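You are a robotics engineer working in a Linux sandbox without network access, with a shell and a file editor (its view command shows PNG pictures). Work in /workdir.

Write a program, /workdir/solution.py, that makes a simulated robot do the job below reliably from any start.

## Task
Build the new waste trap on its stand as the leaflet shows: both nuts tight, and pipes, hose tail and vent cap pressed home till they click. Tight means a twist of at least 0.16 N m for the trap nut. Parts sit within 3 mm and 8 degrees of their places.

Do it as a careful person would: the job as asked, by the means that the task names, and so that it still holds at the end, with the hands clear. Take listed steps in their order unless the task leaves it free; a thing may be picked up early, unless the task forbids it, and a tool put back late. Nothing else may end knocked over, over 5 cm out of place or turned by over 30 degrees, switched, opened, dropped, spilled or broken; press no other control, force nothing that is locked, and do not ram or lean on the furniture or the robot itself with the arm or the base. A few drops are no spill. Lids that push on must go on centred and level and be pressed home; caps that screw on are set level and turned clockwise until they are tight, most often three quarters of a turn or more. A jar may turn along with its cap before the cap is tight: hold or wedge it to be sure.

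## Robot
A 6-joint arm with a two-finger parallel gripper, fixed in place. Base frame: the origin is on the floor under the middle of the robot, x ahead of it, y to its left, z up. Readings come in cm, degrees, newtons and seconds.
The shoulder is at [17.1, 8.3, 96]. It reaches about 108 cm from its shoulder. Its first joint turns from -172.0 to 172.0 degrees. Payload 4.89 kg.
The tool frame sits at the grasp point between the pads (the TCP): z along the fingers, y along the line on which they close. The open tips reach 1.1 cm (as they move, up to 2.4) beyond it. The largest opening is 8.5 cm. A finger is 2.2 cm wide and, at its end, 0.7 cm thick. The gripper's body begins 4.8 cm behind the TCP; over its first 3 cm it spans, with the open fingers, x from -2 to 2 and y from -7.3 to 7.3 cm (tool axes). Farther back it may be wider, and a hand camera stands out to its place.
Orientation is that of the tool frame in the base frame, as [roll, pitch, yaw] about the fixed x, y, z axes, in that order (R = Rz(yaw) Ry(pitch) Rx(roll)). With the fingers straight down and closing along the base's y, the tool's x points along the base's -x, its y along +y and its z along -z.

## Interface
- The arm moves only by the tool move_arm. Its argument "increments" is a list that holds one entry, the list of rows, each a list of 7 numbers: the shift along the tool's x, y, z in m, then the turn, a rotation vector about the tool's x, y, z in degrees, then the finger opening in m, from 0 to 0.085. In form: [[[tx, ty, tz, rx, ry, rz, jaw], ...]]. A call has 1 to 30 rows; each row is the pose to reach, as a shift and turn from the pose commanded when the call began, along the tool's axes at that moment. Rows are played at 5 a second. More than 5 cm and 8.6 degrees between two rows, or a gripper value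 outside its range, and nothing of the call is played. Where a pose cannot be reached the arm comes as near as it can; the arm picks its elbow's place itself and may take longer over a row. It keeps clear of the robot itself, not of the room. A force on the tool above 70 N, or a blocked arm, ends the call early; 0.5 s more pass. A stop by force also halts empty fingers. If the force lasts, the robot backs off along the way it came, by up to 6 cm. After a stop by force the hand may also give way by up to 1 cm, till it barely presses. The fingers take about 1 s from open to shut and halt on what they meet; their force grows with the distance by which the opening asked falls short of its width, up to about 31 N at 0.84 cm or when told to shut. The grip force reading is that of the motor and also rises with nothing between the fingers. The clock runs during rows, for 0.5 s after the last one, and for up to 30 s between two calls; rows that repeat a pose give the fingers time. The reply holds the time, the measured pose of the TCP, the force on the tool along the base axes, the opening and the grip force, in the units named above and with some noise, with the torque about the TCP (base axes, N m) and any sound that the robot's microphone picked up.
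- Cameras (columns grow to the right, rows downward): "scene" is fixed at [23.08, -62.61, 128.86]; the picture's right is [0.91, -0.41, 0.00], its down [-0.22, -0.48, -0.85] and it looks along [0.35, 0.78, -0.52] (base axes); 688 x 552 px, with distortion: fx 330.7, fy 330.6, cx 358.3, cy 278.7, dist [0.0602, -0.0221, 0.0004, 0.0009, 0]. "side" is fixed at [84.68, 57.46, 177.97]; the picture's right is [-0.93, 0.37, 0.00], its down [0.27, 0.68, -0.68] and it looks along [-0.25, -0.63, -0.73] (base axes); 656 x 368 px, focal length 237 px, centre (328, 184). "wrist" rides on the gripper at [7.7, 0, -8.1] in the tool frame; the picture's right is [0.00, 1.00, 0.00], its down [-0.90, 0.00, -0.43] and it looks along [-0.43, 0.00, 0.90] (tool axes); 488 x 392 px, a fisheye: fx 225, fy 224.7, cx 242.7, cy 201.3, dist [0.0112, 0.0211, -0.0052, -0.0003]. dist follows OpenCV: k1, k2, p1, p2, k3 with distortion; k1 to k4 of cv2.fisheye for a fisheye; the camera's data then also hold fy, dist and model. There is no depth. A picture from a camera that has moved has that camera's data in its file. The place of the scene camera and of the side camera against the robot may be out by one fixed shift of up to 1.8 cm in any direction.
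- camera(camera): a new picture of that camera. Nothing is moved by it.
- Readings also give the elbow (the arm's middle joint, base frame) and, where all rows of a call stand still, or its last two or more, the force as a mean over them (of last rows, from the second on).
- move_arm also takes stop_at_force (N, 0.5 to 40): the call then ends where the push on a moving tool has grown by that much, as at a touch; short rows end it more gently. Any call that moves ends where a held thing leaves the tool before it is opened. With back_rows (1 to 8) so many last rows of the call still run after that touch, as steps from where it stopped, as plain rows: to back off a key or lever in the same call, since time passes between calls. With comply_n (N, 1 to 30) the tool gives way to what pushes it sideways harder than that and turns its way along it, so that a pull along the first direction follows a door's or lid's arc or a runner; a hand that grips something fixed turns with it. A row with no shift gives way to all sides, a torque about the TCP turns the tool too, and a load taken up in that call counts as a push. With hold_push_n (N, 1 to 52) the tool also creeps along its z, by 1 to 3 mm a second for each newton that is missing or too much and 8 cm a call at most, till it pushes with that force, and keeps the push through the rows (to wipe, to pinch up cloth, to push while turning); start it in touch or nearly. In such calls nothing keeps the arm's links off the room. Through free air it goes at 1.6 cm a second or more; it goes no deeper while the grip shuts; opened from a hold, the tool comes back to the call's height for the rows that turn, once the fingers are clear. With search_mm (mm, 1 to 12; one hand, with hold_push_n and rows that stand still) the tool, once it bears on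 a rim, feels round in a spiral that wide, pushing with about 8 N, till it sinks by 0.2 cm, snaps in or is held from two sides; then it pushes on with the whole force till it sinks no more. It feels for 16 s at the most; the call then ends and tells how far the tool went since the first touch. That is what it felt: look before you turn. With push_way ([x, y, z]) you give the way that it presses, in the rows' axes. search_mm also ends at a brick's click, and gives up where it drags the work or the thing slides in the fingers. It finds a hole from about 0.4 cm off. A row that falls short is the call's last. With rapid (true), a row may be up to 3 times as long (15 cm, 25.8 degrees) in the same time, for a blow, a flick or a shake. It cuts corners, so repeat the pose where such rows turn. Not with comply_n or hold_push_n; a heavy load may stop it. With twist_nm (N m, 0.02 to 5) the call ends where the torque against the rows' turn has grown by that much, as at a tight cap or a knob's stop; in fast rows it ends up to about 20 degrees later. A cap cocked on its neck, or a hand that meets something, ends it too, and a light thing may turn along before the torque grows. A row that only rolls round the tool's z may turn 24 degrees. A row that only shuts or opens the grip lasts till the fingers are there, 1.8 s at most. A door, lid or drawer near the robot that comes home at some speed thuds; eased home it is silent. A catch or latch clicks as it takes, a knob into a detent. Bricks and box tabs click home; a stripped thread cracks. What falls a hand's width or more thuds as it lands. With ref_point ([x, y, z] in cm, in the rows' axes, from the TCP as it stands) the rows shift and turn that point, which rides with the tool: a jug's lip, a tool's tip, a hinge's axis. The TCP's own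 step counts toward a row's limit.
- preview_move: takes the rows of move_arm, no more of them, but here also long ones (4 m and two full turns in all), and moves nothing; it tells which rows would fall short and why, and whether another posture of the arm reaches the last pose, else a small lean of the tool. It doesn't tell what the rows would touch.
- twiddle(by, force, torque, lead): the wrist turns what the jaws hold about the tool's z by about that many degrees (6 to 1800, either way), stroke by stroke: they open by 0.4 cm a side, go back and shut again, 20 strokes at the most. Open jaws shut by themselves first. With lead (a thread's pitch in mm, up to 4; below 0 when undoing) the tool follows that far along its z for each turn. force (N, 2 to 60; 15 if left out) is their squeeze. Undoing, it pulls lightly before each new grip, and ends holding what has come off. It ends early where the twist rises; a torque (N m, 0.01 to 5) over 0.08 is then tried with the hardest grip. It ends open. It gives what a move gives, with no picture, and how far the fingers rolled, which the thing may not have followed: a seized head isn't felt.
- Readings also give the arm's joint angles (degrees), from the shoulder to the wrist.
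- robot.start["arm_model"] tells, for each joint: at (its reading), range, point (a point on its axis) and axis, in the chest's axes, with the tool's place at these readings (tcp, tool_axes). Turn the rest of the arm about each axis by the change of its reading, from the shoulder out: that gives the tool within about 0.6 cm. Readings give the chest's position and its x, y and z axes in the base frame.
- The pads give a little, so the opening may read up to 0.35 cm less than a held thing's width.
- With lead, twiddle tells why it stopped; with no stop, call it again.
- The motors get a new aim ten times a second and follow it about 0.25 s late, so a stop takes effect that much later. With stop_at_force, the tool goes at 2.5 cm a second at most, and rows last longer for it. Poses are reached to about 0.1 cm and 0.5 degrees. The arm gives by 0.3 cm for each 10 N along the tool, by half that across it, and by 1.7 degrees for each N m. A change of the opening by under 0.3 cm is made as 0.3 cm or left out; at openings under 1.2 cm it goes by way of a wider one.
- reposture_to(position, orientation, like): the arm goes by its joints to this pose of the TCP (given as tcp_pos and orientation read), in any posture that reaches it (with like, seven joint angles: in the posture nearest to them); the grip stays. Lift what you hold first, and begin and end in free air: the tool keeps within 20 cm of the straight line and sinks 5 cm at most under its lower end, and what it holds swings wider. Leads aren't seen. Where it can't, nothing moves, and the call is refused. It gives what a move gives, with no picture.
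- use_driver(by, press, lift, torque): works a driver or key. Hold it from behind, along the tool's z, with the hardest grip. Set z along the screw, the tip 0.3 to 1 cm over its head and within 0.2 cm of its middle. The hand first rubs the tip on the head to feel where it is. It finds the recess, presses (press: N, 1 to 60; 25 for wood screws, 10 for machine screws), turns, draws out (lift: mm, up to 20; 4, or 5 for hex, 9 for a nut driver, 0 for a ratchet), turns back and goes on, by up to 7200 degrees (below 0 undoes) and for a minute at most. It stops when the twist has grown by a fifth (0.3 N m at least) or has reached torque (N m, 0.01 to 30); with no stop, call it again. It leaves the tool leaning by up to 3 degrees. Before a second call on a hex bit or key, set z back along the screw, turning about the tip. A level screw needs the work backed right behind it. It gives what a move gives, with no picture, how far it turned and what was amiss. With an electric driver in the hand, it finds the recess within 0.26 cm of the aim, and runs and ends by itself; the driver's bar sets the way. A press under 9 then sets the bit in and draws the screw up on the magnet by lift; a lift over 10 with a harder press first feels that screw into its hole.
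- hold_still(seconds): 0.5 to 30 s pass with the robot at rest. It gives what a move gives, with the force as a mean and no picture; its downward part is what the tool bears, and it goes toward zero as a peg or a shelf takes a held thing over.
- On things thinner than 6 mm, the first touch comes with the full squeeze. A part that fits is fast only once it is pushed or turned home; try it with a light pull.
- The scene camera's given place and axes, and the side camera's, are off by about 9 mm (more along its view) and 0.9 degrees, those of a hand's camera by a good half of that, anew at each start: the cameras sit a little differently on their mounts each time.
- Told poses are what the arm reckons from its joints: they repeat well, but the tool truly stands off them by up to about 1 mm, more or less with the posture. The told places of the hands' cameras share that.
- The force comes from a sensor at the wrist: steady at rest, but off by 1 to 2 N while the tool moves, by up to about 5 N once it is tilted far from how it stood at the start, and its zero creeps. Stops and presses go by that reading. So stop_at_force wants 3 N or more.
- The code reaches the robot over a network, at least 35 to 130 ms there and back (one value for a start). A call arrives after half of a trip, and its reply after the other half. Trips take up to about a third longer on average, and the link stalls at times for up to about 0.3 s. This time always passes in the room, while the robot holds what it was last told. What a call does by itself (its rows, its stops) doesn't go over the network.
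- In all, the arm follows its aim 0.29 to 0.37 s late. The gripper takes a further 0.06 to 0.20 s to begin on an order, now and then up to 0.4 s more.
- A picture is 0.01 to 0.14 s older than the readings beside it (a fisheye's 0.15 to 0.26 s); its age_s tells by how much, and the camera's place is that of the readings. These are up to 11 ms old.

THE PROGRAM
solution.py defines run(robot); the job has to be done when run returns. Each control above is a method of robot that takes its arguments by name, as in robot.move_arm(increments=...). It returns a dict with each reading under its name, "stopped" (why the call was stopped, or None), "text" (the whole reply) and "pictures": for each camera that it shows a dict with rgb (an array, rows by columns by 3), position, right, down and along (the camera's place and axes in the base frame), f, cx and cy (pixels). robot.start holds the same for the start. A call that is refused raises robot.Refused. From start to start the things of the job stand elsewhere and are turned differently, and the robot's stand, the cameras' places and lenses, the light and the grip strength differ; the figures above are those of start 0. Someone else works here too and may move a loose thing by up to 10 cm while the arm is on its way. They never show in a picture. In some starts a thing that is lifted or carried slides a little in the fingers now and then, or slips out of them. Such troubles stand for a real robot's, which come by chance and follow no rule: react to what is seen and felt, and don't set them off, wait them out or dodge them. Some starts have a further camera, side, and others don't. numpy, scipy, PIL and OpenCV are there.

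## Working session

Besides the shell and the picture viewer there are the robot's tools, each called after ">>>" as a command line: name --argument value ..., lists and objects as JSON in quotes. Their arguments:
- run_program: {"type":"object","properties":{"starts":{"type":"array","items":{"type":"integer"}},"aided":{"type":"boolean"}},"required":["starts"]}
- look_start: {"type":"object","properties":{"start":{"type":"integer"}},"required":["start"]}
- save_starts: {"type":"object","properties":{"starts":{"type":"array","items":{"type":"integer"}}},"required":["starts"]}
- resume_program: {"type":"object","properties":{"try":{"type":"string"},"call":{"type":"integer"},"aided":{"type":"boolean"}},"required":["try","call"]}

Start 0 reads:
time: 0.0
tcp_pos: [39.62, -22.6, 111.91]
orientation: [179.9, 0.0, -180.0]
wrist_force: [0.0, 0.0, 0.0]
wrist_torque: [0.0, 0.0, 0.0]
grip_width: 8.53
finger_force: 0.0
joint angles: [-53.3, -14.9, 0.0, 106.3, 91.3, 90.0, -53.3]
elbow: [0.0, 9.21, 137.12]
chest position: [-0.01, -0.0, 96.0]
chest axes: [[1.0, 0.0004, 0.0], [-0.0004, 1.0, 0.0], [0.0, 0.0, 1.0]]
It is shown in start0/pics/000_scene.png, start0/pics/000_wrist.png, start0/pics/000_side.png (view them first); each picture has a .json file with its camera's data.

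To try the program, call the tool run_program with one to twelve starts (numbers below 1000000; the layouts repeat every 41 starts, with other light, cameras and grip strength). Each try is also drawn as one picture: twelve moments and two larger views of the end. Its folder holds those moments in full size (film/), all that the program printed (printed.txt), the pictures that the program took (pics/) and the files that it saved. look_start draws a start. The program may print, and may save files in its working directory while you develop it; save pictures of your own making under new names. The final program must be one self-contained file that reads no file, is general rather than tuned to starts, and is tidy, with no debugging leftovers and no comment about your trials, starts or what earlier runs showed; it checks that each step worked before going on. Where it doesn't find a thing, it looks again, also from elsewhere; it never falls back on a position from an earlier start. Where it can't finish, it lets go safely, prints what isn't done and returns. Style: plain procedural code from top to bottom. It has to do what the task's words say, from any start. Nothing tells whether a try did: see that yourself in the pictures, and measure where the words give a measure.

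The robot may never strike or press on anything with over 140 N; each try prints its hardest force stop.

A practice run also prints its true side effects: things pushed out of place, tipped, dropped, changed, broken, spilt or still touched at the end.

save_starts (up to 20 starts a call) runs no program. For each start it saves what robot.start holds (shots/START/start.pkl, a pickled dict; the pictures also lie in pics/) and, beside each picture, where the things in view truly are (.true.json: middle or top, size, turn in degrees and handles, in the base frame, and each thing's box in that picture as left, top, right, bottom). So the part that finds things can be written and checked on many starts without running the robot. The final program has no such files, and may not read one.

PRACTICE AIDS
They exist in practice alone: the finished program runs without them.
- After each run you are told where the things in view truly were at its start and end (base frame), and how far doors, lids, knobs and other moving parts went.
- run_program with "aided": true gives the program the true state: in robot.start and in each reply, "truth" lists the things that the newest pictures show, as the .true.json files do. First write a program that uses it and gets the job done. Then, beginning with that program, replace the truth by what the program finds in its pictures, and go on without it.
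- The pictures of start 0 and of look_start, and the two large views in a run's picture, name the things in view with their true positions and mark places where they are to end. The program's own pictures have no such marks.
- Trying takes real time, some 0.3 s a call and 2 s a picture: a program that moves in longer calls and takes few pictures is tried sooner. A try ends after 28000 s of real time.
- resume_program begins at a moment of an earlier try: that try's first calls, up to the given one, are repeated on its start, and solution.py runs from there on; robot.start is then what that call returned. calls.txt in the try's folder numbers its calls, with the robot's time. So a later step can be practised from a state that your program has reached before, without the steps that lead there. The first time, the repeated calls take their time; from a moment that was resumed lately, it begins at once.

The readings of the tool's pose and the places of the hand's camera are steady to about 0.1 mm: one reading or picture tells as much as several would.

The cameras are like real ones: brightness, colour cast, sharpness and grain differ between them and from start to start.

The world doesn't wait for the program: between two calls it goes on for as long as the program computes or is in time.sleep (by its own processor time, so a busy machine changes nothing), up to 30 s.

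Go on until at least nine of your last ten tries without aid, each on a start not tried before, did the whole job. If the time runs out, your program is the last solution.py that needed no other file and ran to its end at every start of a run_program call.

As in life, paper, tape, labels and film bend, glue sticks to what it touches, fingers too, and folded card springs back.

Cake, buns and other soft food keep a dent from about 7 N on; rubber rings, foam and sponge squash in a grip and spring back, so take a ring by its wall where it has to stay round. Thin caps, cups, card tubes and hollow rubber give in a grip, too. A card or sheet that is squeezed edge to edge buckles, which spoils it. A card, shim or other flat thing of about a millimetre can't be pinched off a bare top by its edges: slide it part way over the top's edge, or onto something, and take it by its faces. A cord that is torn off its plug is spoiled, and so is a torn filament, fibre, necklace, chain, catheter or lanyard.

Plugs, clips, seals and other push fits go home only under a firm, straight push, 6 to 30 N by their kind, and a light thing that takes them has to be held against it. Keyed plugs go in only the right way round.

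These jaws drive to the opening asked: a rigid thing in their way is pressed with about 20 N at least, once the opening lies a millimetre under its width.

```bash
cd /workdir; ls -laR . | head -50; cat start0/pics/*.json; nproc; python3 -V; pip list 2>/dev/null
```

```text
.:
total 16
drwxr-xr-x  4 agent agent 4096 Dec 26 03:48 .
drwxr-xr-x 22 root  root  4096 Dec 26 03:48 ..
drwxr-xr-x  2 agent agent 4096 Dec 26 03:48 pics
drwxr-xr-x  3 agent agent 4096 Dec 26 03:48 start0

./pics:
total 8
drwxr-xr-x 2 agent agent 4096 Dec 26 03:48 .
drwxr-xr-x 4 agent agent 4096 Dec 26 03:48 ..

./start0:
total 12
drwxr-xr-x 3 agent agent 4096 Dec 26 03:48 .
drwxr-xr-x 4 agent agent 4096 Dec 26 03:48 ..
drwxr-xr-x 2 agent agent 4096 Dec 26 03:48 pics

./start0/pics:
total 1312
drwxr-xr-x 2 agent agent   4096 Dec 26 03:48 .
drwxr-xr-x 3 agent agent   4096 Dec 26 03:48 ..
-rw-r--r-- 1 agent agent    274 Jan  1  1970 000_scene.json
-rw-r--r-- 1 agent agent 568176 Jan  1  1970 000_scene.png
-rw-r--r-- 1 agent agent    196 Jan  1  1970 000_side.json
-rw-r--r-- 1 agent agent 428043 Jan  1  1970 000_side.png
-rw-r--r-- 1 agent agent    269 Jan  1  1970 000_wrist.json
-rw-r--r-- 1 agent agent 322575 Jan  1  1970 000_wrist.png
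{"position": [23.08, -62.61, 128.86], "right": [0.9103, -0.414, 0.0], "down": [-0.2171, -0.4773, -0.8515], "along": [0.3525, 0.7751, -0.5244], "f": 330.7, "cx": 358.3, "cy": 278.7, "fy": 330.6, "dist": [0.0602, -0.0221, 0.0004, 0.0009, 0], "model": "radial", "age_s": 0.096}{"position": [84.68, 57.46, 177.97], "right": [-0.9294, 0.3691, 0.0], "down": [0.2712, 0.6827, -0.6785], "along": [-0.2505, -0.6306, -0.7346], "f": 237.0, "cx": 328.0, "cy": 184.0, "age_s": 0.078}{"position": [31.96, -22.6, 119.92], "right": [0.0006, 1.0, 0.0014], "down": [0.9029, -0.0011, 0.4298], "along": [0.4298, 0.0011, -0.9029], "f": 225.0, "cx": 242.7, "cy": 201.3, "fy": 224.7, "dist": [0.0112, 0.0211, -0.0052, -0.0003], "model": "fisheye", "age_s": 0.24}2
Python 3.13.15
```

View /workdir/start0/pics/000_scene.png

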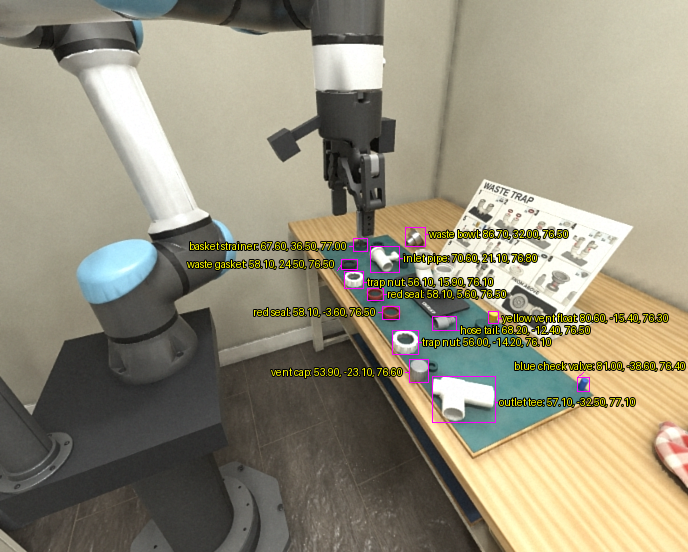

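View /workdir/start0/pics/000_wrist.png

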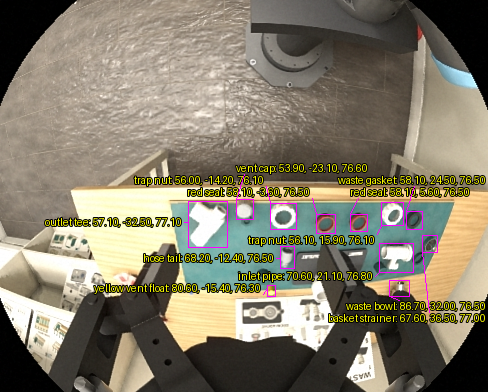

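View /workdir/start0/pics/000_side.png

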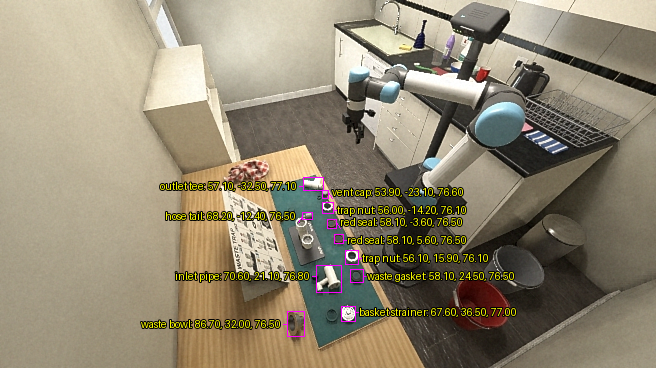

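>>> save_starts --starts '[0,1,2,3,4,5,6,7,8,9,10,11,12,13,14,15,16,17,18,19]'

```text
shots/0: start.pkl, pics/000_scene.true.json, pics/000_wrist.true.json, pics/000_side.true.json
shots/1: start.pkl, pics/000_scene.true.json, pics/000_wrist.true.json, pics/000_side.true.json
shots/2: start.pkl, pics/000_scene.true.json, pics/000_wrist.true.json, pics/000_side.true.json
shots/3: start.pkl, pics/000_scene.true.json, pics/000_wrist.true.json, pics/000_side.true.json
shots/4: start.pkl, pics/000_scene.true.json, pics/000_wrist.true.json, pics/000_side.true.json
shots/5: start.pkl, pics/000_scene.true.json, pics/000_wrist.true.json, pics/000_side.true.json
shots/6: start.pkl, pics/000_scene.true.json, pics/000_wrist.true.json, pics/000_side.true.json
shots/7: start.pkl, pics/000_scene.true.json, pics/000_wrist.true.json, pics/000_side.true.json
shots/8: start.pkl, pics/000_scene.true.json, pics/000_wrist.true.json, pics/000_side.true.json
shots/9: start.pkl, pics/000_scene.true.json, pics/000_wrist.true.json
shots/10: start.pkl, pics/000_scene.true.json, pics/000_wrist.true.json, pics/000_side.true.json
shots/11: start.pkl, pics/000_scene.true.json, pics/000_wrist.true.json, pics/000_side.true.json
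shots/12: start.pkl, pics/000_scene.true.json, pics/000_wrist.true.json, pics/000_side.true.json
shots/13: start.pkl, pics/000_scene.true.json, pics/000_wrist.true.json, pics/000_side.true.json
shots/14: start.pkl, pics/000_scene.true.json, pics/000_wrist.true.json, pics/000_side.true.json
shots/15: start.pkl, pics/000_scene.true.json, pics/000_wrist.true.json, pics/000_side.true.json
shots/16: start.pkl, pics/000_scene.true.json, pics/000_wrist.true.json, pics/000_side.true.json
shots/17: start.pkl, pics/000_scene.true.json, pics/000_wrist.true.json, pics/000_side.true.json
shots/18: start.pkl, pics/000_scene.true.json, pics/000_wrist.true.json, pics/000_side.true.json
shots/19: start.pkl, pics/000_scene.true.json, pics/000_wrist.true.json, pics/000_side.true.json
```

>>> look_start --start 1

```text
time: 0.0
tcp_pos: [63.77, -1.45, 105.02]
orientation: [-180.0, 0.1, -180.0]
wrist_force: [0.0, 0.0, 0.0]
wrist_torque: [0.0, 0.0, 0.0]
grip_width: 8.52
finger_force: 0.1
joint angles: [-14.9, 10.7, 0.0, 91.9, 102.7, 89.9, -14.8]
elbow: [13.81, -1.41, 137.79]
chest position: [0.02, -0.0, 96.0]
chest axes: [[1.0, 0.0004, 0.0], [-0.0004, 1.0, 0.0], [0.0, 0.0, 1.0]]
pictures: runs/002_start1/pics/000_scene.png, runs/002_start1/pics/000_wrist.png, runs/002_start1/pics/000_side.png
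```

```bash
cd /workdir; ls -R shots/0 runs; cat shots/0/pics/000_scene.true.json | python3 -m json.tool --compact; echo; python3 -c "
import pickle
d=pickle.load(open('shots/0/start.pkl','rb'))
for k,v in d.items():
    if k=='pictures':
        for c,p in v.items(): print(c,{a:(b if a!='rgb' else b.shape) for a,b in p.items()})
    else: print(k,v)
"; python3 -c "
import numpy,scipy,cv2,PIL;print(numpy.__version__,scipy.__version__,cv2.__version__,PIL.__version__)"; python3 -c "import matplotlib"; python3 -c "import torch"; python3 -c "import sklearn"; free -g; which gcc g++ cc
```

```text
runs:
002_start1

runs/002_start1:
pics

runs/002_start1/pics:
000_scene.json
000_scene.png
000_side.json
000_side.png
000_wrist.json
000_wrist.png

shots/0:
pics
start.pkl

shots/0/pics:
000_scene.json
000_scene.png
000_scene.true.json
000_side.json
000_side.png
000_side.true.json
000_wrist.json
000_wrist.png
000_wrist.true.json
{"time_s":0.0,"things":[{"name":"red seal","centre":[58.1,5.6,76.5],"size":[4.4,4.4,0.9],"yaw":-90.0,"tilt":0,"foot_top_z":[76.1,77.0],"box":[367,288,383,300]},{"name":"red seal","centre":[58.1,-3.6,76.5],"size":[4.4,4.4,0.9],"yaw":-90.0,"tilt":0,"foot_top_z":[76.1,77.0],"box":[382,306,399,319]},{"name":"waste gasket","centre":[58.1,24.5,76.5],"size":[5.2,5.2,0.8],"yaw":-90.0,"tilt":0,"foot_top_z":[76.1,76.9],"box":[341,259,357,269]},{"name":"waste bowl","centre":[86.7,32.0,76.5],"size":[8.0,8.0,4.6],"yaw":82.0,"tilt":59,"foot_top_z":[71.1,81.9],"box":[405,227,425,246]},{"name":"basket strainer","centre":[67.6,36.5,77.0],"size":[5.1,5.1,3.8],"yaw":170.0,"tilt":0,"foot_top_z":[75.1,78.9],"box":[353,238,367,251]},{"name":"blue check valve","centre":[81.0,-38.6,76.4],"size":[1.2,1.2,2.7],"yaw":-13.0,"tilt":0,"foot_top_z":[75.1,77.8],"box":[577,377,589,391]},{"name":"yellow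 vent float","centre":[80.6,-15.4,76.3],"size":[2.0,2.0,2.4],"yaw":-79.0,"tilt":0,"foot_top_z":[75.1,77.5],"box":[488,311,498,323]},{"name":"trap nut","centre":[56.1,15.9,76.1],"size":[5.7,5.7,2.1],"yaw":111.0,"tilt":0,"foot_top_z":[75.1,77.2],"box":[344,271,363,288]},{"name":"trap nut","centre":[56.0,-14.2,76.1],"size":[5.7,5.7,2.1],"yaw":-112.0,"tilt":0,"foot_top_z":[75.1,77.2],"box":[392,330,418,354]},{"name":"inlet pipe","centre":[70.6,21.1,76.8],"size":[9.9,5.2,8.6],"yaw":178.0,"tilt":85,"foot_top_z":[72.9,80.8],"box":[370,246,399,272]},{"name":"hose tail","centre":[68.2,-12.4,76.5],"size":[2.9,2.9,5.0],"yaw":-4.0,"tilt":90,"foot_top_z":[75.1,78.0],"box":[432,316,456,330]},{"name":"outlet tee","centre":[57.1,-32.5,77.1],"size":[7.3,4.2,10.6],"yaw":-127.0,"tilt":90,"foot_top_z":[74.9,79.4],"box":[432,376,495,422]},{"name":"vent cap","centre":[53.9,-23.1,76.6],"size":[3.5,3.5,3.1],"yaw":174.0,"tilt":0,"foot_top_z":[75.1,78.2],"box":[409,359,428,382]}]}

stopped None
text time: 0.0
tcp_pos: [39.62, -22.6, 111.91]
orientation: [179.9, 0.0, -180.0]
wrist_force: [0.0, 0.0, 0.0]
wrist_torque: [0.0, 0.0, 0.0]
grip_width: 8.53
finger_force: 0.0
joint angles: [-53.3, -14.9, 0.0, 106.3, 91.3, 90.0, -53.3]
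elbow: [0.0, 9.21, 137.12]
chest position: [-0.01, -0.0, 96.0]
chest axes: [[1.0, 0.0004, 0.0], [-0.0004, 1.0, 0.0], [0.0, 0.0, 1.0]]
time 0.0
tcp_pos [39.62, -22.6, 111.91]
orientation [179.9, 0.0, -180.0]
wrist_force [0.0, 0.0, 0.0]
wrist_torque [0.0, 0.0, 0.0]
grip_width 8.53
finger_force 0.0
joint angles [-53.3, -14.9, 0.0, 106.3, 91.3, 90.0, -53.3]
elbow [0.0, 9.21, 137.12]
chest position [-0.01, -0.0, 96.0]
chest axes [[1.0, 0.0004, 0.0], [-0.0004, 1.0, 0.0], [0.0, 0.0, 1.0]]
scene {'position': array([ 23.08, -62.61, 128.86]), 'right': array([ 0.9103, -0.414 ,  0.    ]), 'down': array([-0.2171, -0.4773, -0.8515]), 'along': array([ 0.3525,  0.7751, -0.5244]), 'f': 330.7, 'cx': 358.3, 'cy': 278.7, 'fy': 330.6, 'dist': array([ 0.0602, -0.0221,  0.0004,  0.0009,  0.    ]), 'model': 'radial', 'age_s': 0.096, 'rgb': (552, 688, 3)}
wrist {'position': array([ 31.96, -22.6 , 119.92]), 'right': array([6.0e-04, 1.0e+00, 1.4e-03]), 'down': array([ 0.9029, -0.0011,  0.4298]), 'along': array([ 0.4298,  0.0011, -0.9029]), 'f': 225.0, 'cx': 242.7, 'cy': 201.3, 'fy': 224.7, 'dist': array([ 0.0112,  0.0211, -0.0052, -0.0003]), 'model': 'fisheye', 'age_s': 0.24, 'rgb': (392, 488, 3)}
side {'position': array([ 84.68,  57.46, 177.97]), 'right': array([-0.9294,  0.3691,  0.    ]), 'down': array([ 0.2712,  0.6827, -0.6785]), 'along': array([-0.2505, -0.6306, -0.7346]), 'f': 237.0, 'cx': 328.0, 'cy': 184.0, 'age_s': 0.078, 'rgb': (368, 656, 3)}
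arm_model {'at': [-53.26, -14.91, 0.0, 106.29, 91.32, 89.97, -53.26], 'range': [[-170.0, 170.0], [-95.0, 112.0], [0.0, 0.0], [2.0, 164.0], [-66.0, 273.0], [-170.0, 170.0], [-175.0, 175.0]], 'point': [[6.0, 0.0, 0.0], [17.06, 8.26, 0.0], [17.06, 8.26, 0.0], [0.02, 9.18, 41.07], [23.46, -22.22, 40.13], [33.64, -14.62, 40.13], [39.62, -22.63, 30.12]], 'axis': [[0.0, 0.0, 1.0], [0.8013, 0.5982, 0.0], [0.0, 0.0, 0.0], [0.8013, 0.5982, 0.0], [-0.8013, -0.5982, 0.0], [-0.5982, 0.8013, 0.001], [-0.0001, 0.0011, -1.0]], 'slides': [False, False, False, False, False, False, False], 'tcp': [39.62, -22.61, 15.91], 'tool_axes': [[-1.0, -0.0001, 0.0001], [-0.0001, 1.0, 0.0011], [-0.0001, 0.0011, -1.0]]}
2.3.5 1.16.1 4.12.0 12.3.0
               total        used        free      shared  buff/cache   available
Mem:               3           0           3           0           0           3
Swap:              0           0           0Traceback (most recent call last):
  File "<string>", line 1, in <module>
    import matplotlib
ModuleNotFoundError: No module named 'matplotlib'
Traceback (most recent call last):
  File "<string>", line 1, in <module>
    import torch
ModuleNotFoundError: No module named 'torch'
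Traceback (most recent call last):
  File "<string>", line 1, in <module>
    import sklearn
ModuleNotFoundError: No module named 'sklearn'
which: no gcc in (/usr/local/sbin:/usr/local/bin:/usr/sbin:/usr/bin:/sbin:/bin)
which: no g++ in (/usr/local/sbin:/usr/local/bin:/usr/sbin:/usr/bin:/sbin:/bin)
which: no cc in (/usr/local/sbin:/usr/local/bin:/usr/sbin:/usr/bin:/sbin:/bin)
```

View /workdir/runs/002_start1/pics/000_scene.png

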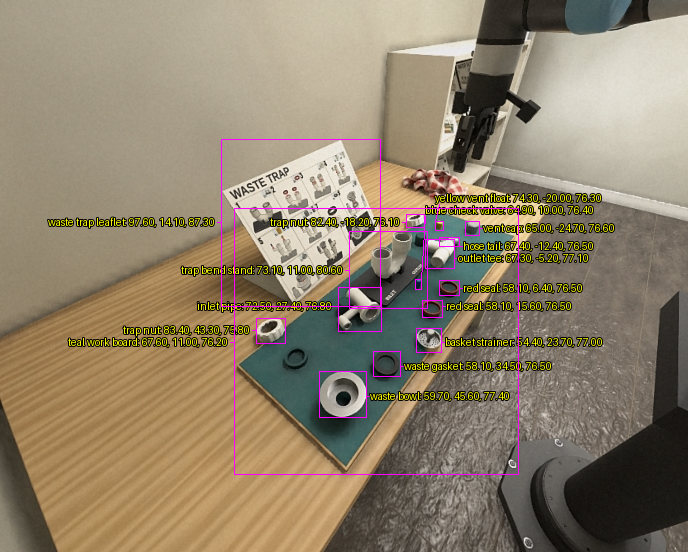

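View /workdir/runs/002_start1/pics/000_wrist.png

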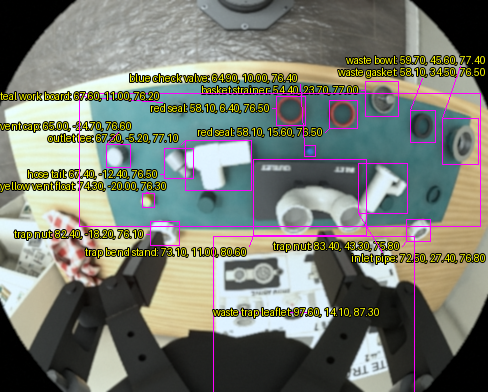

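```bash
cd /workdir; mkdir -p dev; cat > dev/listtruth.py <<'E'
import json,glob,pickle,sys
for s in map(int,sys.argv[1:]):
    th={}
    for f in glob.glob(f'shots/{s}/pics/*.true.json'):
        for t in json.load(open(f))['things']:
            th[(t['name'],tuple(t['centre']))]=t
    d=pickle.load(open(f'shots/{s}/start.pkl','rb'))
    print('== start',s,d['tcp_pos'],d['orientation'],'sh',d['arm_model']['point'][1],d['chest position'],'scene',d['pictures']['scene']['position'], {k:v['rgb'].shape for k,v in d['pictures'].items()})
    for k in sorted(th):
        t=th[k]; print('   %-20s'%t['name'],t['centre'],t['size'],t['yaw'],t['tilt'],t['foot_top_z'],{a:b for a,b in t.items() if a not in('name','centre','size','yaw','tilt','foot_top_z','box')} or '')
E
python3 dev/listtruth.py 0 1 2 3 4 5 6 7
```

```text
== start 0 [39.62, -22.6, 111.91] [179.9, 0.0, -180.0] sh [17.06, 8.26, 0.0] [-0.01, -0.0, 96.0] scene [ 23.08 -62.61 128.86] {'scene': (552, 688, 3), 'wrist': (392, 488, 3), 'side': (368, 656, 3)}
   basket strainer      [67.6, 36.5, 77.0] [5.1, 5.1, 3.8] 170.0 0 [75.1, 78.9] 
   blue check valve     [81.0, -38.6, 76.4] [1.2, 1.2, 2.7] -13.0 0 [75.1, 77.8] 
   hose tail            [68.2, -12.4, 76.5] [2.9, 2.9, 5.0] -4.0 90 [75.1, 78.0] 
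   inlet pipe           [70.6, 21.1, 76.8] [9.9, 5.2, 8.6] 178.0 85 [72.9, 80.8] 
   outlet tee           [57.1, -32.5, 77.1] [7.3, 4.2, 10.6] -127.0 90 [74.9, 79.4] 
   red seal             [58.1, -3.6, 76.5] [4.4, 4.4, 0.9] -90.0 0 [76.1, 77.0] 
   red seal             [58.1, 5.6, 76.5] [4.4, 4.4, 0.9] -90.0 0 [76.1, 77.0] 
   trap nut             [56.0, -14.2, 76.1] [5.7, 5.7, 2.1] -112.0 0 [75.1, 77.2] 
   trap nut             [56.1, 15.9, 76.1] [5.7, 5.7, 2.1] 111.0 0 [75.1, 77.2] 
   vent cap             [53.9, -23.1, 76.6] [3.5, 3.5, 3.1] 174.0 0 [75.1, 78.2] 
   waste bowl           [86.7, 32.0, 76.5] [8.0, 8.0, 4.6] 82.0 59 [71.1, 81.9] 
   waste gasket         [58.1, 24.5, 76.5] [5.2, 5.2, 0.8] -90.0 0 [76.1, 76.9] 
   yellow vent float    [80.6, -15.4, 76.3] [2.0, 2.0, 2.4] -79.0 0 [75.1, 77.5] 
== start 1 [63.77, -1.45, 105.02] [-180.0, 0.1, -180.0] sh [9.55, 13.34, 0.0] [0.02, -0.0, 96.0] scene [ 41.47  63.22 128.44] {'scene': (552, 688, 3), 'wrist': (392, 488, 3), 'side': (368, 656, 3)}
   basket strainer      [54.4, 23.7, 77.0] [5.1, 5.1, 3.8] -9.0 0 [75.1, 78.9] 
   blue check valve     [64.9, 10.0, 76.4] [1.2, 1.2, 2.7] -64.0 0 [75.1, 77.8] 
   hose tail            [67.4, -12.4, 76.5] [2.9, 2.9, 5.0] 25.0 90 [75.1, 78.0] 
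   inlet pipe           [72.5, 27.4, 76.8] [9.9, 5.2, 8.6] -108.0 85 [72.9, 80.8] 
   outlet tee           [67.3, -5.2, 77.1] [7.3, 4.2, 10.6] 7.0 90 [74.9, 79.4] 
   red seal             [58.1, 6.4, 76.5] [4.4, 4.4, 0.9] -90.0 0 [76.1, 77.0] 
   red seal             [58.1, 15.6, 76.5] [4.4, 4.4, 0.9] -90.0 0 [76.1, 77.0] 
   teal work board      [67.6, 11.0, 76.2] [84.0, 29.6, 4.5] -90.0 0 [74.0, 78.5] 
   trap bend stand      [73.1, 11.0, 80.6] [21.0, 12.0, 11.0] -90.0 0 [75.1, 86.1] 
   trap nut             [82.4, -18.2, 76.1] [5.7, 5.7, 2.1] -67.0 23 [73.6, 78.5] 
   trap nut             [83.4, 43.3, 75.8] [5.7, 5.7, 2.1] -169.0 16 [73.9, 77.7] 
   vent cap             [65.0, -24.7, 76.6] [3.5, 3.5, 3.1] -171.0 0 [75.1, 78.2] 
   waste bowl           [59.7, 45.6, 77.4] [8.0, 8.0, 4.6] -142.0 0 [75.1, 79.7] 
   waste gasket         [58.1, 34.5, 76.5] [5.2, 5.2, 0.8] -90.0 0 [76.1, 76.9] 
   waste trap leaflet   [97.6, 14.1, 87.3] [42.0, 19.3, 26.5] -85.0 0 [74.0, 100.5] 
   yellow vent float    [74.3, -20.0, 76.3] [2.0, 2.0, 2.4] -70.0 0 [75.1, 77.5] 
== start 2 [45.38, 28.87, 109.92] [180.0, 0.1, -179.9] sh [1.21, 12.94, 0.0] [0.01, 0.0, 96.02] scene [  7.35 -48.62 145.3 ] {'scene': (552, 688, 3), 'wrist': (392, 488, 3), 'side': (368, 656, 3)}
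   basket strainer      [70.9, 26.6, 77.0] [5.1, 5.1, 3.8] 18.0 0 [75.1, 78.9] 
   blue check valve     [64.3, -41.7, 76.4] [1.2, 1.2, 2.7] -169.0 0 [75.1, 77.8] 
   hose tail            [81.7, -32.2, 76.5] [2.9, 2.9, 5.0] 128.0 90 [75.1, 78.0] 
   inlet pipe           [79.6, 15.5, 79.4] [9.9, 5.2, 8.6] -90.0 2 [74.9, 83.8] 
   outlet tee           [63.0, -17.8, 77.1] [7.3, 4.2, 10.6] 115.0 90 [74.9, 79.4] 
   red seal             [63.1, -8.6, 76.5] [4.4, 4.4, 0.9] -90.0 0 [76.1, 77.0] 
   red seal             [63.1, 0.6, 76.5] [4.4, 4.4, 0.9] -90.0 0 [76.1, 77.0] 
   trap nut             [57.6, -26.9, 76.0] [5.7, 5.7, 2.1] -6.0 21 [73.9, 78.1] 
   trap nut             [63.7, 11.5, 76.1] [5.7, 5.7, 2.1] 17.0 0 [75.1, 77.2] 
   vent cap             [89.5, -39.0, 75.7] [3.5, 3.5, 3.1] -89.0 90 [73.3, 78.1] 
   waste bowl           [85.1, 30.9, 77.4] [8.0, 8.0, 4.6] -160.0 0 [75.1, 79.7] 
   waste gasket         [63.1, 19.5, 76.5] [5.2, 5.2, 0.8] -90.0 0 [76.1, 76.9] 
   yellow vent float    [66.3, -30.4, 76.3] [2.0, 2.0, 2.4] 147.0 0 [75.1, 77.5] 
== start 3 [48.43, -33.97, 111.98] [180.0, -0.1, -179.9] sh [17.02, 8.31, 0.0] [-0.01, 0.0, 96.01] scene [ 23.62  48.21 144.57] {'scene': (552, 688, 3), 'wrist': (392, 488, 3), 'side': (368, 656, 3)}
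   basket strainer      [76.6, 34.0, 77.0] [5.1, 5.1, 3.8] 80.0 0 [75.1, 78.9] 
   blue check valve     [68.8, -7.2, 76.4] [1.2, 1.2, 2.7] 73.0 0 [75.1, 77.8] 
   hose tail            [77.4, -8.5, 76.5] [2.9, 2.9, 5.0] -92.0 90 [75.1, 78.0] 
   inlet pipe           [86.6, 24.0, 76.8] [9.9, 5.2, 8.6] 69.0 85 [72.9, 80.8] 
   outlet tee           [65.9, -24.5, 77.1] [7.3, 4.2, 10.6] -113.0 90 [74.9, 79.4] 
   red seal             [68.1, 1.4, 76.5] [4.4, 4.4, 0.9] -90.0 0 [76.1, 77.0] 
   red seal             [68.1, 10.6, 76.5] [4.4, 4.4, 0.9] -90.0 0 [76.1, 77.0] 
   trap nut             [68.8, 19.6, 76.1] [5.7, 5.7, 2.1] -95.0 0 [75.1, 77.2] 
   trap nut             [89.7, -16.5, 76.1] [5.7, 5.7, 2.1] 171.0 0 [75.1, 77.2] 
   vent cap             [84.2, -32.9, 76.6] [3.5, 3.5, 3.1] 143.0 0 [75.1, 78.2] 
   waste bowl           [88.1, 38.6, 77.4] [8.0, 8.0, 4.6] 137.0 0 [75.1, 79.7] 
   waste gasket         [68.1, 29.5, 76.5] [5.2, 5.2, 0.8] -90.0 0 [76.1, 76.9] 
   yellow vent float    [88.0, -10.4, 76.3] [2.0, 2.0, 2.4] 143.0 0 [75.1, 77.5] 
== start 4 [54.13, -10.34, 102.94] [180.0, -0.1, -179.9] sh [12.46, 12.19, 0.0] [0.01, -0.0, 96.03] scene [ 21.81  48.31 143.92] {'scene': (552, 688, 3), 'wrist': (392, 488, 3), 'side': (368, 656, 3)}
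   basket strainer      [52.2, 40.0, 77.0] [5.1, 5.1, 3.8] -164.0 0 [75.1, 78.9] 
   blue check valve     [47.1, 3.8, 75.4] [1.2, 1.2, 2.7] 163.0 0 [74.0, 76.7] 
   hose tail            [56.9, -11.6, 76.5] [2.9, 2.9, 5.0] -111.0 90 [75.1, 78.0] 
   inlet pipe           [63.3, 30.7, 76.8] [9.9, 5.2, 8.6] -175.0 85 [72.9, 80.8] 
   outlet tee           [62.6, -10.3, 77.1] [7.3, 4.2, 10.6] 129.0 90 [74.9, 79.4] 
   red seal             [53.1, 1.4, 76.5] [4.4, 4.4, 0.9] -90.0 0 [76.1, 77.0] 
   red seal             [53.1, 10.6, 76.5] [4.4, 4.4, 0.9] -90.0 0 [76.1, 77.0] 
   teal work board      [62.6, 6.0, 76.2] [84.0, 29.6, 4.5] -90.0 0 [74.0, 78.5] 
   trap bend stand      [68.1, 6.0, 80.6] [21.0, 12.0, 11.0] -90.0 0 [75.1, 86.1] 
   trap nut             [47.6, -14.7, 76.0] [5.7, 5.7, 2.1] -31.0 21 [73.6, 78.4] 
   trap nut             [54.6, 18.9, 76.1] [5.7, 5.7, 2.1] -50.0 0 [75.1, 77.2] 
   vent cap             [75.9, -18.5, 76.6] [3.5, 3.5, 3.1] 144.0 0 [75.1, 78.2] 
   waste bowl           [63.1, 40.7, 77.4] [8.0, 8.0, 4.6] 23.0 0 [75.1, 79.7] 
   waste gasket         [53.1, 29.5, 76.5] [5.2, 5.2, 0.8] -90.0 0 [76.1, 76.9] 
   yellow vent float    [52.7, -28.9, 76.3] [2.0, 2.0, 2.4] 116.0 0 [75.1, 77.5] 
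== start 5 [36.57, 31.61, 111.54] [-179.9, -0.1, -180.0] sh [-0.53, 12.16, 0.0] [0.02, -0.02, 96.01] scene [ 40.68  48.92 143.68] {'scene': (552, 688, 3), 'wrist': (392, 488, 3), 'side': (368, 656, 3)}
   basket strainer      [58.4, 36.7, 77.0] [5.1, 5.1, 3.8] -22.0 0 [75.1, 78.9] 
   blue check valve     [51.2, 13.3, 74.6] [1.2, 1.2, 2.7] 89.0 90 [73.8, 75.4] 
   hose tail            [66.3, -18.8, 76.5] [2.9, 2.9, 5.0] -16.0 90 [75.1, 78.0] 
   inlet pipe           [74.0, 25.7, 76.8] [9.9, 5.2, 8.6] 167.0 85 [72.9, 80.8] 
   outlet tee           [64.4, -24.9, 77.1] [7.3, 4.2, 10.6] 146.0 90 [74.9, 79.4] 
   red seal             [58.1, 1.4, 76.5] [4.4, 4.4, 0.9] -90.0 0 [76.1, 77.0] 
   red seal             [58.1, 10.6, 76.5] [4.4, 4.4, 0.9] -90.0 0 [76.1, 77.0] 
   trap nut             [53.9, -9.2, 76.1] [5.7, 5.7, 2.1] 144.0 0 [75.1, 77.2] 
   trap nut             [56.7, 21.8, 76.1] [5.7, 5.7, 2.1] 10.0 0 [75.1, 77.2] 
   vent cap             [67.3, -12.8, 76.6] [3.5, 3.5, 3.1] 13.0 0 [75.1, 78.2] 
   waste bowl           [81.9, 38.9, 77.4] [8.0, 8.0, 4.6] -76.0 0 [75.1, 79.8] 
   waste gasket         [58.1, 29.5, 76.5] [5.2, 5.2, 0.8] -90.0 0 [76.1, 76.9] 
   yellow vent float    [55.7, -31.0, 76.3] [2.0, 2.0, 2.4] -21.0 0 [75.1, 77.5] 
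== start 6 [51.92, -19.21, 104.66] [-180.0, 0.0, -179.9] sh [14.56, 10.82, 0.0] [-0.01, 0.0, 96.0] scene [ 23.72  48.3  128.57] {'scene': (552, 688, 3), 'wrist': (392, 488, 3), 'side': (368, 656, 3)}
   basket strainer      [58.4, 45.9, 77.0] [5.1, 5.1, 3.8] -64.0 0 [75.1, 78.9] 
   blue check valve     [63.7, -20.8, 76.4] [1.2, 1.2, 2.7] -174.0 0 [75.1, 77.8] 
   hose tail            [86.4, -24.6, 75.5] [2.9, 2.9, 5.0] -84.0 104 [73.3, 77.7] 
   inlet pipe           [70.8, 29.4, 76.8] [9.9, 5.2, 8.6] 100.0 85 [72.9, 80.8] 
   outlet tee           [60.3, -12.0, 77.1] [7.3, 4.2, 10.6] -87.0 90 [74.9, 79.4] 
   red seal             [53.1, 6.4, 76.5] [4.4, 4.4, 0.9] -90.0 0 [76.1, 77.0] 
   red seal             [53.1, 15.6, 76.5] [4.4, 4.4, 0.9] -90.0 0 [76.1, 77.0] 
   teal work board      [62.6, 11.0, 76.2] [84.0, 29.6, 4.5] -90.0 0 [74.0, 78.5] 
   trap bend stand      [68.1, 11.0, 80.6] [21.0, 12.0, 11.0] -90.0 0 [75.1, 86.1] 
   trap nut             [53.1, -3.2, 76.1] [5.7, 5.7, 2.1] -90.0 0 [75.1, 77.2] 
   trap nut             [60.9, 34.1, 76.1] [5.7, 5.7, 2.1] -25.0 0 [75.1, 77.2] 
   vent cap             [66.0, -25.5, 76.6] [3.5, 3.5, 3.1] 66.0 0 [75.1, 78.2] 
   waste bowl           [68.6, 44.5, 77.4] [8.0, 8.0, 4.6] -90.0 0 [75.1, 79.7] 
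   waste gasket         [53.1, 34.5, 76.5] [5.2, 5.2, 0.8] -90.0 0 [76.1, 76.9] 
   yellow vent float    [58.8, -5.0, 76.3] [2.0, 2.0, 2.4] -179.0 0 [75.1, 77.5] 
== start 7 [41.64, -27.84, 102.91] [179.9, 0.1, 180.0] sh [17.35, 7.85, 0.0] [-0.01, -0.0, 95.99] scene [ 40.61  47.93 144.28] {'scene': (552, 688, 3), 'wrist': (392, 488, 3), 'side': (368, 656, 3)}
   basket strainer      [70.2, 20.4, 77.0] [5.1, 5.1, 3.8] -135.0 0 [75.1, 78.9] 
   blue check valve     [90.1, -31.3, 76.4] [1.2, 1.2, 2.7] -40.0 0 [75.1, 77.8] 
   hose tail            [61.6, -13.5, 75.8] [2.9, 2.9, 5.0] 96.0 81 [73.9, 77.6] 
   inlet pipe           [77.6, 28.6, 76.8] [9.9, 5.2, 8.6] 5.0 85 [72.9, 80.8] 
   outlet tee           [81.4, -18.5, 77.1] [7.3, 4.2, 10.6] -105.0 90 [74.9, 79.4] 
   red seal             [68.1, 1.4, 76.5] [4.4, 4.4, 0.9] -90.0 0 [76.1, 77.0] 
   red seal             [68.1, 10.6, 76.5] [4.4, 4.4, 0.9] -90.0 0 [76.1, 77.0] 
   trap nut             [90.7, -23.3, 76.1] [5.7, 5.7, 2.1] -115.0 0 [75.1, 77.2] 
   trap nut             [91.1, 24.7, 76.1] [5.7, 5.7, 2.1] 0.0 0 [75.1, 77.2] 
   vent cap             [94.7, 1.2, 75.7] [3.5, 3.5, 3.1] 87.0 90 [73.7, 77.8] 
   waste bowl           [88.1, 40.8, 77.4] [8.0, 8.0, 4.6] -101.0 0 [75.1, 79.7] 
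   waste gasket         [68.1, 29.5, 76.5] [5.2, 5.2, 0.8] -90.0 0 [76.1, 76.9] 
   yellow vent float    [74.7, -17.2, 76.3] [2.0, 2.0, 2.4] -74.0 0 [75.1, 77.5] 
```

>>> save_starts --starts '[20,21,22,23,24,25,26,27,28,29,30,31,32,33,34,35,36,37,38,39]'

```text
shots/20: start.pkl, pics/000_scene.true.json, pics/000_wrist.true.json, pics/000_side.true.json
shots/21: start.pkl, pics/000_scene.true.json, pics/000_wrist.true.json, pics/000_side.true.json
shots/22: start.pkl, pics/000_scene.true.json, pics/000_wrist.true.json, pics/000_side.true.json
shots/23: start.pkl, pics/000_scene.true.json, pics/000_wrist.true.json, pics/000_side.true.json
shots/24: start.pkl, pics/000_scene.true.json, pics/000_wrist.true.json, pics/000_side.true.json
shots/25: start.pkl, pics/000_scene.true.json, pics/000_wrist.true.json, pics/000_side.true.json
shots/26: start.pkl, pics/000_scene.true.json, pics/000_wrist.true.json, pics/000_side.true.json
shots/27: start.pkl, pics/000_scene.true.json, pics/000_wrist.true.json, pics/000_side.true.json
shots/28: start.pkl, pics/000_scene.true.json, pics/000_wrist.true.json, pics/000_side.true.json
shots/29: start.pkl, pics/000_scene.true.json, pics/000_wrist.true.json, pics/000_side.true.json
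shots/30: start.pkl, pics/000_scene.true.json, pics/000_wrist.true.json, pics/000_side.true.json
shots/31: start.pkl, pics/000_scene.true.json, pics/000_wrist.true.json, pics/000_side.true.json
shots/32: start.pkl, pics/000_scene.true.json, pics/000_wrist.true.json, pics/000_side.true.json
shots/33: start.pkl, pics/000_scene.true.json, pics/000_wrist.true.json, pics/000_side.true.json
shots/34: start.pkl, pics/000_scene.true.json, pics/000_wrist.true.json, pics/000_side.true.json
shots/35: start.pkl, pics/000_scene.true.json, pics/000_wrist.true.json, pics/000_side.true.json
shots/36: start.pkl, pics/000_scene.true.json, pics/000_wrist.true.json, pics/000_side.true.json
shots/37: start.pkl, pics/000_scene.true.json, pics/000_wrist.true.json, pics/000_side.true.json
shots/38: start.pkl, pics/000_scene.true.json, pics/000_wrist.true.json, pics/000_side.true.json
shots/39: start.pkl, pics/000_scene.true.json, pics/000_wrist.true.json, pics/000_side.true.json
```

>>> save_starts --starts '[40,41,42,43]'

```text
shots/40: start.pkl, pics/000_scene.true.json, pics/000_wrist.true.json, pics/000_side.true.json
shots/41: start.pkl, pics/000_scene.true.json, pics/000_wrist.true.json, pics/000_side.true.json
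shots/42: start.pkl, pics/000_scene.true.json, pics/000_wrist.true.json, pics/000_side.true.json
shots/43: start.pkl, pics/000_scene.true.json, pics/000_wrist.true.json
```

```bash
cd /workdir; cat > dev/tab.py <<'E'
import json,glob,pickle,sys,collections
rows=collections.defaultdict(list)
for s in range(44):
    th={}
    for f in glob.glob(f'shots/{s}/pics/*.true.json'):
        for t in json.load(open(f))['things']:
            th[(t['name'],tuple(t['centre']))]=t
    d=pickle.load(open(f'shots/{s}/start.pkl','rb'))
    seals=sorted([k[1] for k in th if k[0]=='red seal'])
    g=[k[1] for k in th if k[0]=='waste gasket']
    print(s,'tcp',d['tcp_pos'],'chest',d['chest position'][2],'seals',seals,g,'n',len(th), 'f',d['pictures']['wrist']['f'],d['pictures']['wrist']['rgb'].shape)
    for k,t in th.items(): rows[k[0]].append((s,t['tilt'],t['centre'][2]))
for k,v in rows.items():
    print(k,len(v),sorted(collections.Counter((b,c) for a,b,c in v).items()))
E
python3 dev/tab.py
```

```text
0 tcp [39.62, -22.6, 111.91] chest 96.0 seals [(58.1, -3.6, 76.5), (58.1, 5.6, 76.5)] [(58.1, 24.5, 76.5)] n 13 f 225.0 (392, 488, 3)
1 tcp [63.77, -1.45, 105.02] chest 96.0 seals [(58.1, 6.4, 76.5), (58.1, 15.6, 76.5)] [(58.1, 34.5, 76.5)] n 16 f 225.0 (392, 488, 3)
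2 tcp [45.38, 28.87, 109.92] chest 96.02 seals [(63.1, -8.6, 76.5), (63.1, 0.6, 76.5)] [(63.1, 19.5, 76.5)] n 13 f 225.0 (392, 488, 3)
3 tcp [48.43, -33.97, 111.98] chest 96.01 seals [(68.1, 1.4, 76.5), (68.1, 10.6, 76.5)] [(68.1, 29.5, 76.5)] n 13 f 225.0 (392, 488, 3)
4 tcp [54.13, -10.34, 102.94] chest 96.03 seals [(53.1, 1.4, 76.5), (53.1, 10.6, 76.5)] [(53.1, 29.5, 76.5)] n 15 f 225.0 (392, 488, 3)
5 tcp [36.57, 31.61, 111.54] chest 96.01 seals [(58.1, 1.4, 76.5), (58.1, 10.6, 76.5)] [(58.1, 29.5, 76.5)] n 13 f 225.0 (392, 488, 3)
6 tcp [51.92, -19.21, 104.66] chest 96.0 seals [(53.1, 6.4, 76.5), (53.1, 15.6, 76.5)] [(53.1, 34.5, 76.5)] n 15 f 225.0 (392, 488, 3)
7 tcp [41.64, -27.84, 102.91] chest 95.99 seals [(68.1, 1.4, 76.5), (68.1, 10.6, 76.5)] [(68.1, 29.5, 76.5)] n 13 f 225.0 (392, 488, 3)
8 tcp [54.09, 18.11, 109.18] chest 96.0 seals [(58.1, 1.4, 76.5), (58.1, 10.6, 76.5)] [(58.1, 29.5, 76.5)] n 15 f 225.0 (392, 488, 3)
9 tcp [47.75, 14.12, 109.69] chest 96.02 seals [(63.1, -8.6, 76.5), (63.1, 0.6, 76.5)] [(63.1, 19.5, 76.5)] n 13 f 225.0 (392, 488, 3)
10 tcp [59.15, -5.86, 110.39] chest 96.0 seals [(53.1, -3.6, 76.5), (53.1, 5.6, 76.5)] [(53.1, 24.5, 76.5)] n 16 f 225.0 (392, 488, 3)
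11 tcp [62.26, -9.52, 109.65] chest 96.0 seals [(68.1, 6.4, 76.5), (68.1, 15.6, 76.5)] [(68.1, 34.5, 76.5)] n 15 f 225.0 (392, 488, 3)
12 tcp [43.45, -24.2, 105.58] chest 96.0 seals [(68.1, -3.6, 76.5), (68.1, 5.6, 76.5)] [(68.1, 24.5, 76.5)] n 13 f 225.0 (392, 488, 3)
13 tcp [52.24, -19.34, 102.32] chest 95.99 seals [(73.1, 6.4, 76.5), (73.1, 15.6, 76.5)] [(73.1, 34.5, 76.5)] n 13 f 225.0 (392, 488, 3)
14 tcp [52.44, 19.83, 106.7] chest 96.0 seals [(73.1, 1.4, 76.5), (73.1, 10.6, 76.5)] [(73.1, 29.5, 76.5)] n 13 f 225.0 (392, 488, 3)
15 tcp [55.62, 6.7, 108.44] chest 96.0 seals [(73.1, 6.4, 76.5), (73.1, 15.6, 76.5)] [(73.1, 34.5, 76.5)] n 15 f 225.0 (392, 488, 3)
16 tcp [34.75, 29.63, 106.73] chest 95.99 seals [(58.1, 6.4, 76.5), (58.1, 15.6, 76.5)] [(58.1, 34.5, 76.5)] n 13 f 225.0 (392, 488, 3)
17 tcp [33.23, -32.84, 105.74] chest 96.01 seals [(63.1, -3.6, 76.5), (63.1, 5.6, 76.5)] [(63.1, 24.5, 76.5)] n 13 f 225.0 (392, 488, 3)
18 tcp [50.21, -14.28, 110.12] chest 95.99 seals [(63.1, 6.4, 76.5), (63.1, 15.6, 76.5)] [(63.1, 34.5, 76.5)] n 13 f 225.0 (392, 488, 3)
19 tcp [36.41, 32.15, 106.63] chest 96.0 seals [(63.1, 1.4, 76.5), (63.1, 10.6, 76.5)] [(63.1, 29.5, 76.5)] n 13 f 225.0 (392, 488, 3)
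20 tcp [39.38, 33.83, 112.13] chest 96.0 seals [(58.1, -8.6, 76.5), (58.1, 0.6, 76.5)] [(58.1, 19.5, 76.5)] n 13 f 225.0 (392, 488, 3)
21 tcp [48.11, 30.57, 104.98] chest 95.99 seals [(63.1, 1.4, 76.5), (63.1, 10.6, 76.5)] [(63.1, 29.5, 76.5)] n 13 f 225.0 (392, 488, 3)
22 tcp [48.06, -23.12, 106.8] chest 95.99 seals [(58.1, -3.6, 76.5), (58.1, 5.6, 76.5)] [(58.1, 24.5, 76.5)] n 14 f 225.0 (392, 488, 3)
23 tcp [58.26, -9.26, 112.58] chest 96.01 seals [(58.1, 6.4, 76.5), (58.1, 15.6, 76.5)] [(58.1, 34.5, 76.5)] n 15 f 225.0 (392, 488, 3)
24 tcp [49.34, -32.31, 108.05] chest 96.02 seals [(68.1, 1.4, 76.5), (68.1, 10.6, 76.5)] [(68.1, 29.5, 76.5)] n 13 f 225.0 (392, 488, 3)
25 tcp [42.97, 34.01, 108.9] chest 96.0 seals [(63.1, -3.6, 76.5), (63.1, 5.6, 76.5)] [(63.1, 24.5, 76.5)] n 13 f 225.0 (392, 488, 3)
26 tcp [56.01, 1.95, 103.32] chest 95.99 seals [(68.1, -8.6, 76.5), (68.1, 0.6, 76.5)] [(68.1, 19.5, 76.5)] n 15 f 225.0 (392, 488, 3)
27 tcp [31.87, 33.2, 105.67] chest 96.02 seals [(58.1, 1.4, 76.5), (58.1, 10.6, 76.5)] [(58.1, 29.5, 76.5)] n 13 f 225.0 (392, 488, 3)
28 tcp [56.01, 0.67, 102.59] chest 95.98 seals [(73.1, 6.4, 76.5), (73.1, 15.6, 76.5)] [(73.1, 34.5, 76.5)] n 14 f 225.0 (392, 488, 3)
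29 tcp [55.6, -7.1, 109.22] chest 95.99 seals [(68.1, -3.6, 76.5), (68.1, 5.6, 76.5)] [(68.1, 24.5, 76.5)] n 15 f 225.0 (392, 488, 3)
30 tcp [55.75, -5.8, 112.22] chest 95.99 seals [(58.1, 1.4, 76.5), (58.1, 10.6, 76.5)] [(58.1, 29.5, 76.5)] n 15 f 225.0 (392, 488, 3)
31 tcp [55.89, -15.88, 103.68] chest 96.0 seals [(53.1, -3.6, 76.5), (53.1, 5.6, 76.5)] [(53.1, 24.5, 76.5)] n 16 f 225.0 (392, 488, 3)
32 tcp [44.83, -8.44, 107.79] chest 96.01 seals [(58.1, 1.4, 76.5), (58.1, 10.6, 76.5)] [(58.1, 29.5, 76.5)] n 15 f 225.0 (392, 488, 3)
33 tcp [47.82, 37.98, 101.65] chest 95.99 seals [(68.1, 6.4, 76.5), (68.1, 15.6, 76.5)] [(68.1, 34.5, 76.5)] n 13 f 225.0 (392, 488, 3)
34 tcp [44.34, -25.31, 103.7] chest 96.01 seals [(53.1, -8.6, 76.5), (53.1, 0.6, 76.5)] [(53.1, 19.5, 76.5)] n 15 f 225.0 (392, 488, 3)
35 tcp [40.4, 40.64, 102.32] chest 95.99 seals [(68.1, 11.4, 76.5), (68.1, 20.6, 76.5)] [(68.1, 39.5, 76.5)] n 13 f 225.0 (392, 488, 3)
36 tcp [54.12, -14.68, 110.79] chest 96.02 seals [(68.1, -3.6, 76.5), (68.1, 5.6, 76.5)] [(68.1, 24.5, 76.5)] n 13 f 225.0 (392, 488, 3)
37 tcp [52.45, 28.02, 108.31] chest 95.99 seals [(68.1, -3.6, 76.5), (68.1, 5.6, 76.5)] [(68.1, 24.5, 76.5)] n 13 f 225.0 (392, 488, 3)
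38 tcp [56.29, -0.2, 107.28] chest 95.98 seals [(68.1, -3.6, 76.5), (68.1, 5.6, 76.5)] [(68.1, 24.5, 76.5)] n 15 f 225.0 (392, 488, 3)
39 tcp [49.52, -29.16, 107.81] chest 96.0 seals [(68.1, 11.4, 76.5), (68.1, 20.6, 76.5)] [(68.1, 39.5, 76.5)] n 13 f 225.0 (392, 488, 3)
40 tcp [46.22, 35.52, 104.12] chest 96.01 seals [(68.1, 11.4, 76.5), (68.1, 20.6, 76.5)] [(68.1, 39.5, 76.5)] n 13 f 225.0 (392, 488, 3)
41 tcp [51.97, -36.94, 110.57] chest 96.0 seals [(58.1, -3.6, 76.5), (58.1, 5.6, 76.5)] [(58.1, 24.5, 76.5)] n 13 f 225.0 (392, 488, 3)
42 tcp [40.58, 34.57, 107.02] chest 95.99 seals [(58.1, 6.4, 76.5), (58.1, 15.6, 76.5)] [(58.1, 34.5, 76.5)] n 13 f 225.0 (392, 488, 3)
43 tcp [44.84, 36.1, 102.41] chest 96.0 seals [(63.1, -8.6, 76.5), (63.1, 0.6, 76.5)] [(63.1, 19.5, 76.5)] n 13 f 225.0 (392, 488, 3)
red seal 88 [((0, 76.5), 88)]
waste gasket 44 [((0, 76.5), 44)]
waste bowl 44 [((0, 77.4), 35), ((1, 77.5), 1), ((59, 76.5), 8)]
basket strainer 44 [((0, 77.0), 42), ((22, 76.6), 1), ((26, 76.8), 1)]
blue check valve 42 [((0, 75.4), 1), ((0, 76.4), 37), ((90, 74.6), 3), ((115, 75.1), 1)]
yellow vent float 44 [((0, 75.2), 1), ((0, 76.3), 36), ((90, 75.0), 7)]
trap nut 88 [((0, 76.1), 76), ((16, 75.8), 2), ((19, 75.9), 2), ((20, 75.9), 1), ((20, 76.0), 2), ((21, 76.0), 3), ((23, 76.1), 2)]
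inlet pipe 44 [((2, 79.4), 5), ((43, 77.9), 1), ((71, 77.3), 1), ((77, 76.1), 1), ((78, 76.5), 1), ((81, 76.6), 1), ((84, 76.8), 1), ((85, 76.8), 32), ((97, 76.6), 1)]
hose tail 44 [((81, 75.8), 1), ((82, 75.7), 1), ((90, 76.5), 37), ((90, 76.6), 2), ((104, 75.5), 1), ((113, 75.8), 1), ((117, 75.9), 1)]
outlet tee 44 [((0, 80.4), 1), ((78, 76.7), 1), ((80, 76.4), 1), ((88, 77.1), 1), ((90, 76.5), 1), ((90, 77.1), 37), ((90, 77.2), 1), ((91, 76.8), 1)]
vent cap 44 [((0, 76.6), 35), ((21, 76.1), 1), ((22, 76.1), 1), ((24, 76.1), 1), ((90, 75.7), 5), ((90, 75.8), 1)]
trap bend stand 17 [((0, 80.6), 17)]
teal work board 17 [((0, 76.2), 17)]
waste trap leaflet 3 [((0, 87.3), 3)]
```

```bash
cd /workdir; cat > dev/lib0.py <<'E'
import numpy as np, cv2, pickle
from scipy.spatial.transform import Rotation as Rot
class S: pass
def pose(r): return np.array(r['tcp_pos'],float), Rot.from_euler('xyz',r['orientation'],degrees=True).as_matrix()
def init(robot):
    S.robot=robot; S.p,S.R=pose(robot.start); S.jaw=min(8.5,robot.start['grip_width']); S.last=robot.start; S.n=0
def rows_to(p,R,jaw,step=4.5,ang=8):
    d=S.R.T@(np.array(p)-S.p); rv=Rot.from_matrix(S.R.T@R).as_rotvec(degrees=True)
    n=max(1,int(np.ceil(max(np.linalg.norm(d)/step,np.linalg.norm(rv)/ang))))
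    return [[*(d*k/n/100),*(rv*k/n),jaw/100] for k in range(1,n+1)]
def go(p,R=None,jaw=None,step=4.5,ang=8,**kw):
    R=S.R if R is None else R; jaw=S.jaw if jaw is None else jaw
    while True:
        rows=rows_to(p,R,jaw,step,ang)
        part=rows[:29]; 
        r=S.robot.move_arm(increments=[[[float(v) for v in x] for x in part+[part[-1]]]],**kw)
        S.p=S.p+S.R@np.array(part[-1][:3])*100; S.R=S.R@Rot.from_rotvec(part[-1][3:6],degrees=True).as_matrix(); S.jaw=jaw; S.last=r
        if r['stopped']:
            print('stopped',r['stopped']); S.p,S.R=pose(r); return r
        if len(rows)<=29: return r
def snap(name,cam='wrist'):
    r=S.robot.camera(camera=cam); pickle.dump(r,open(f'{name}.pkl','wb'))
    cv2.imwrite(f'{name}.png',r['pictures'][cam]['rgb'][:,:,::-1]); return r
DOWN=np.diag([-1.,1,-1])
def Rz(a): return Rot.from_euler('z',a,degrees=True).as_matrix()
def Ry(a): return Rot.from_euler('y',a,degrees=True).as_matrix()
def Rx(a): return Rot.from_euler('x',a,degrees=True).as_matrix()
CAM=np.array([7.7,0,-8.1])
E
cat > dev/body.py <<'E'
def run(robot):
    init(robot)
    print(robot.start.keys())
    for t in robot.start['truth']: print(t)
    c=np.array([97.6,14.1,87.3])
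    R=Rz(5)@Ry(-28)@DOWN
    n=Rz(5)@np.array([-0.8,0,0.6]); u=Rz(5)@np.array([0.6,0,0.8]); v=Rz(5)@np.array([0,1.,0])
    r=go(c+n*32-R@CAM,R); print(r['text']); print(r.keys(), r['pictures'].keys()); r=snap('lf_all'); print(r['text'])
    k=0
    for a in (6,-3,-11):
        for b in (15,5,-5,-15):
            r=go(c+n*16+u*a+v*b-R@CAM,R); print(r['tcp_pos'],r['wrist_force']); snap(f'lf_{k}'); k+=1
E
cat dev/lib0.py dev/body.py > solution.py
```

```text
(no output)
```

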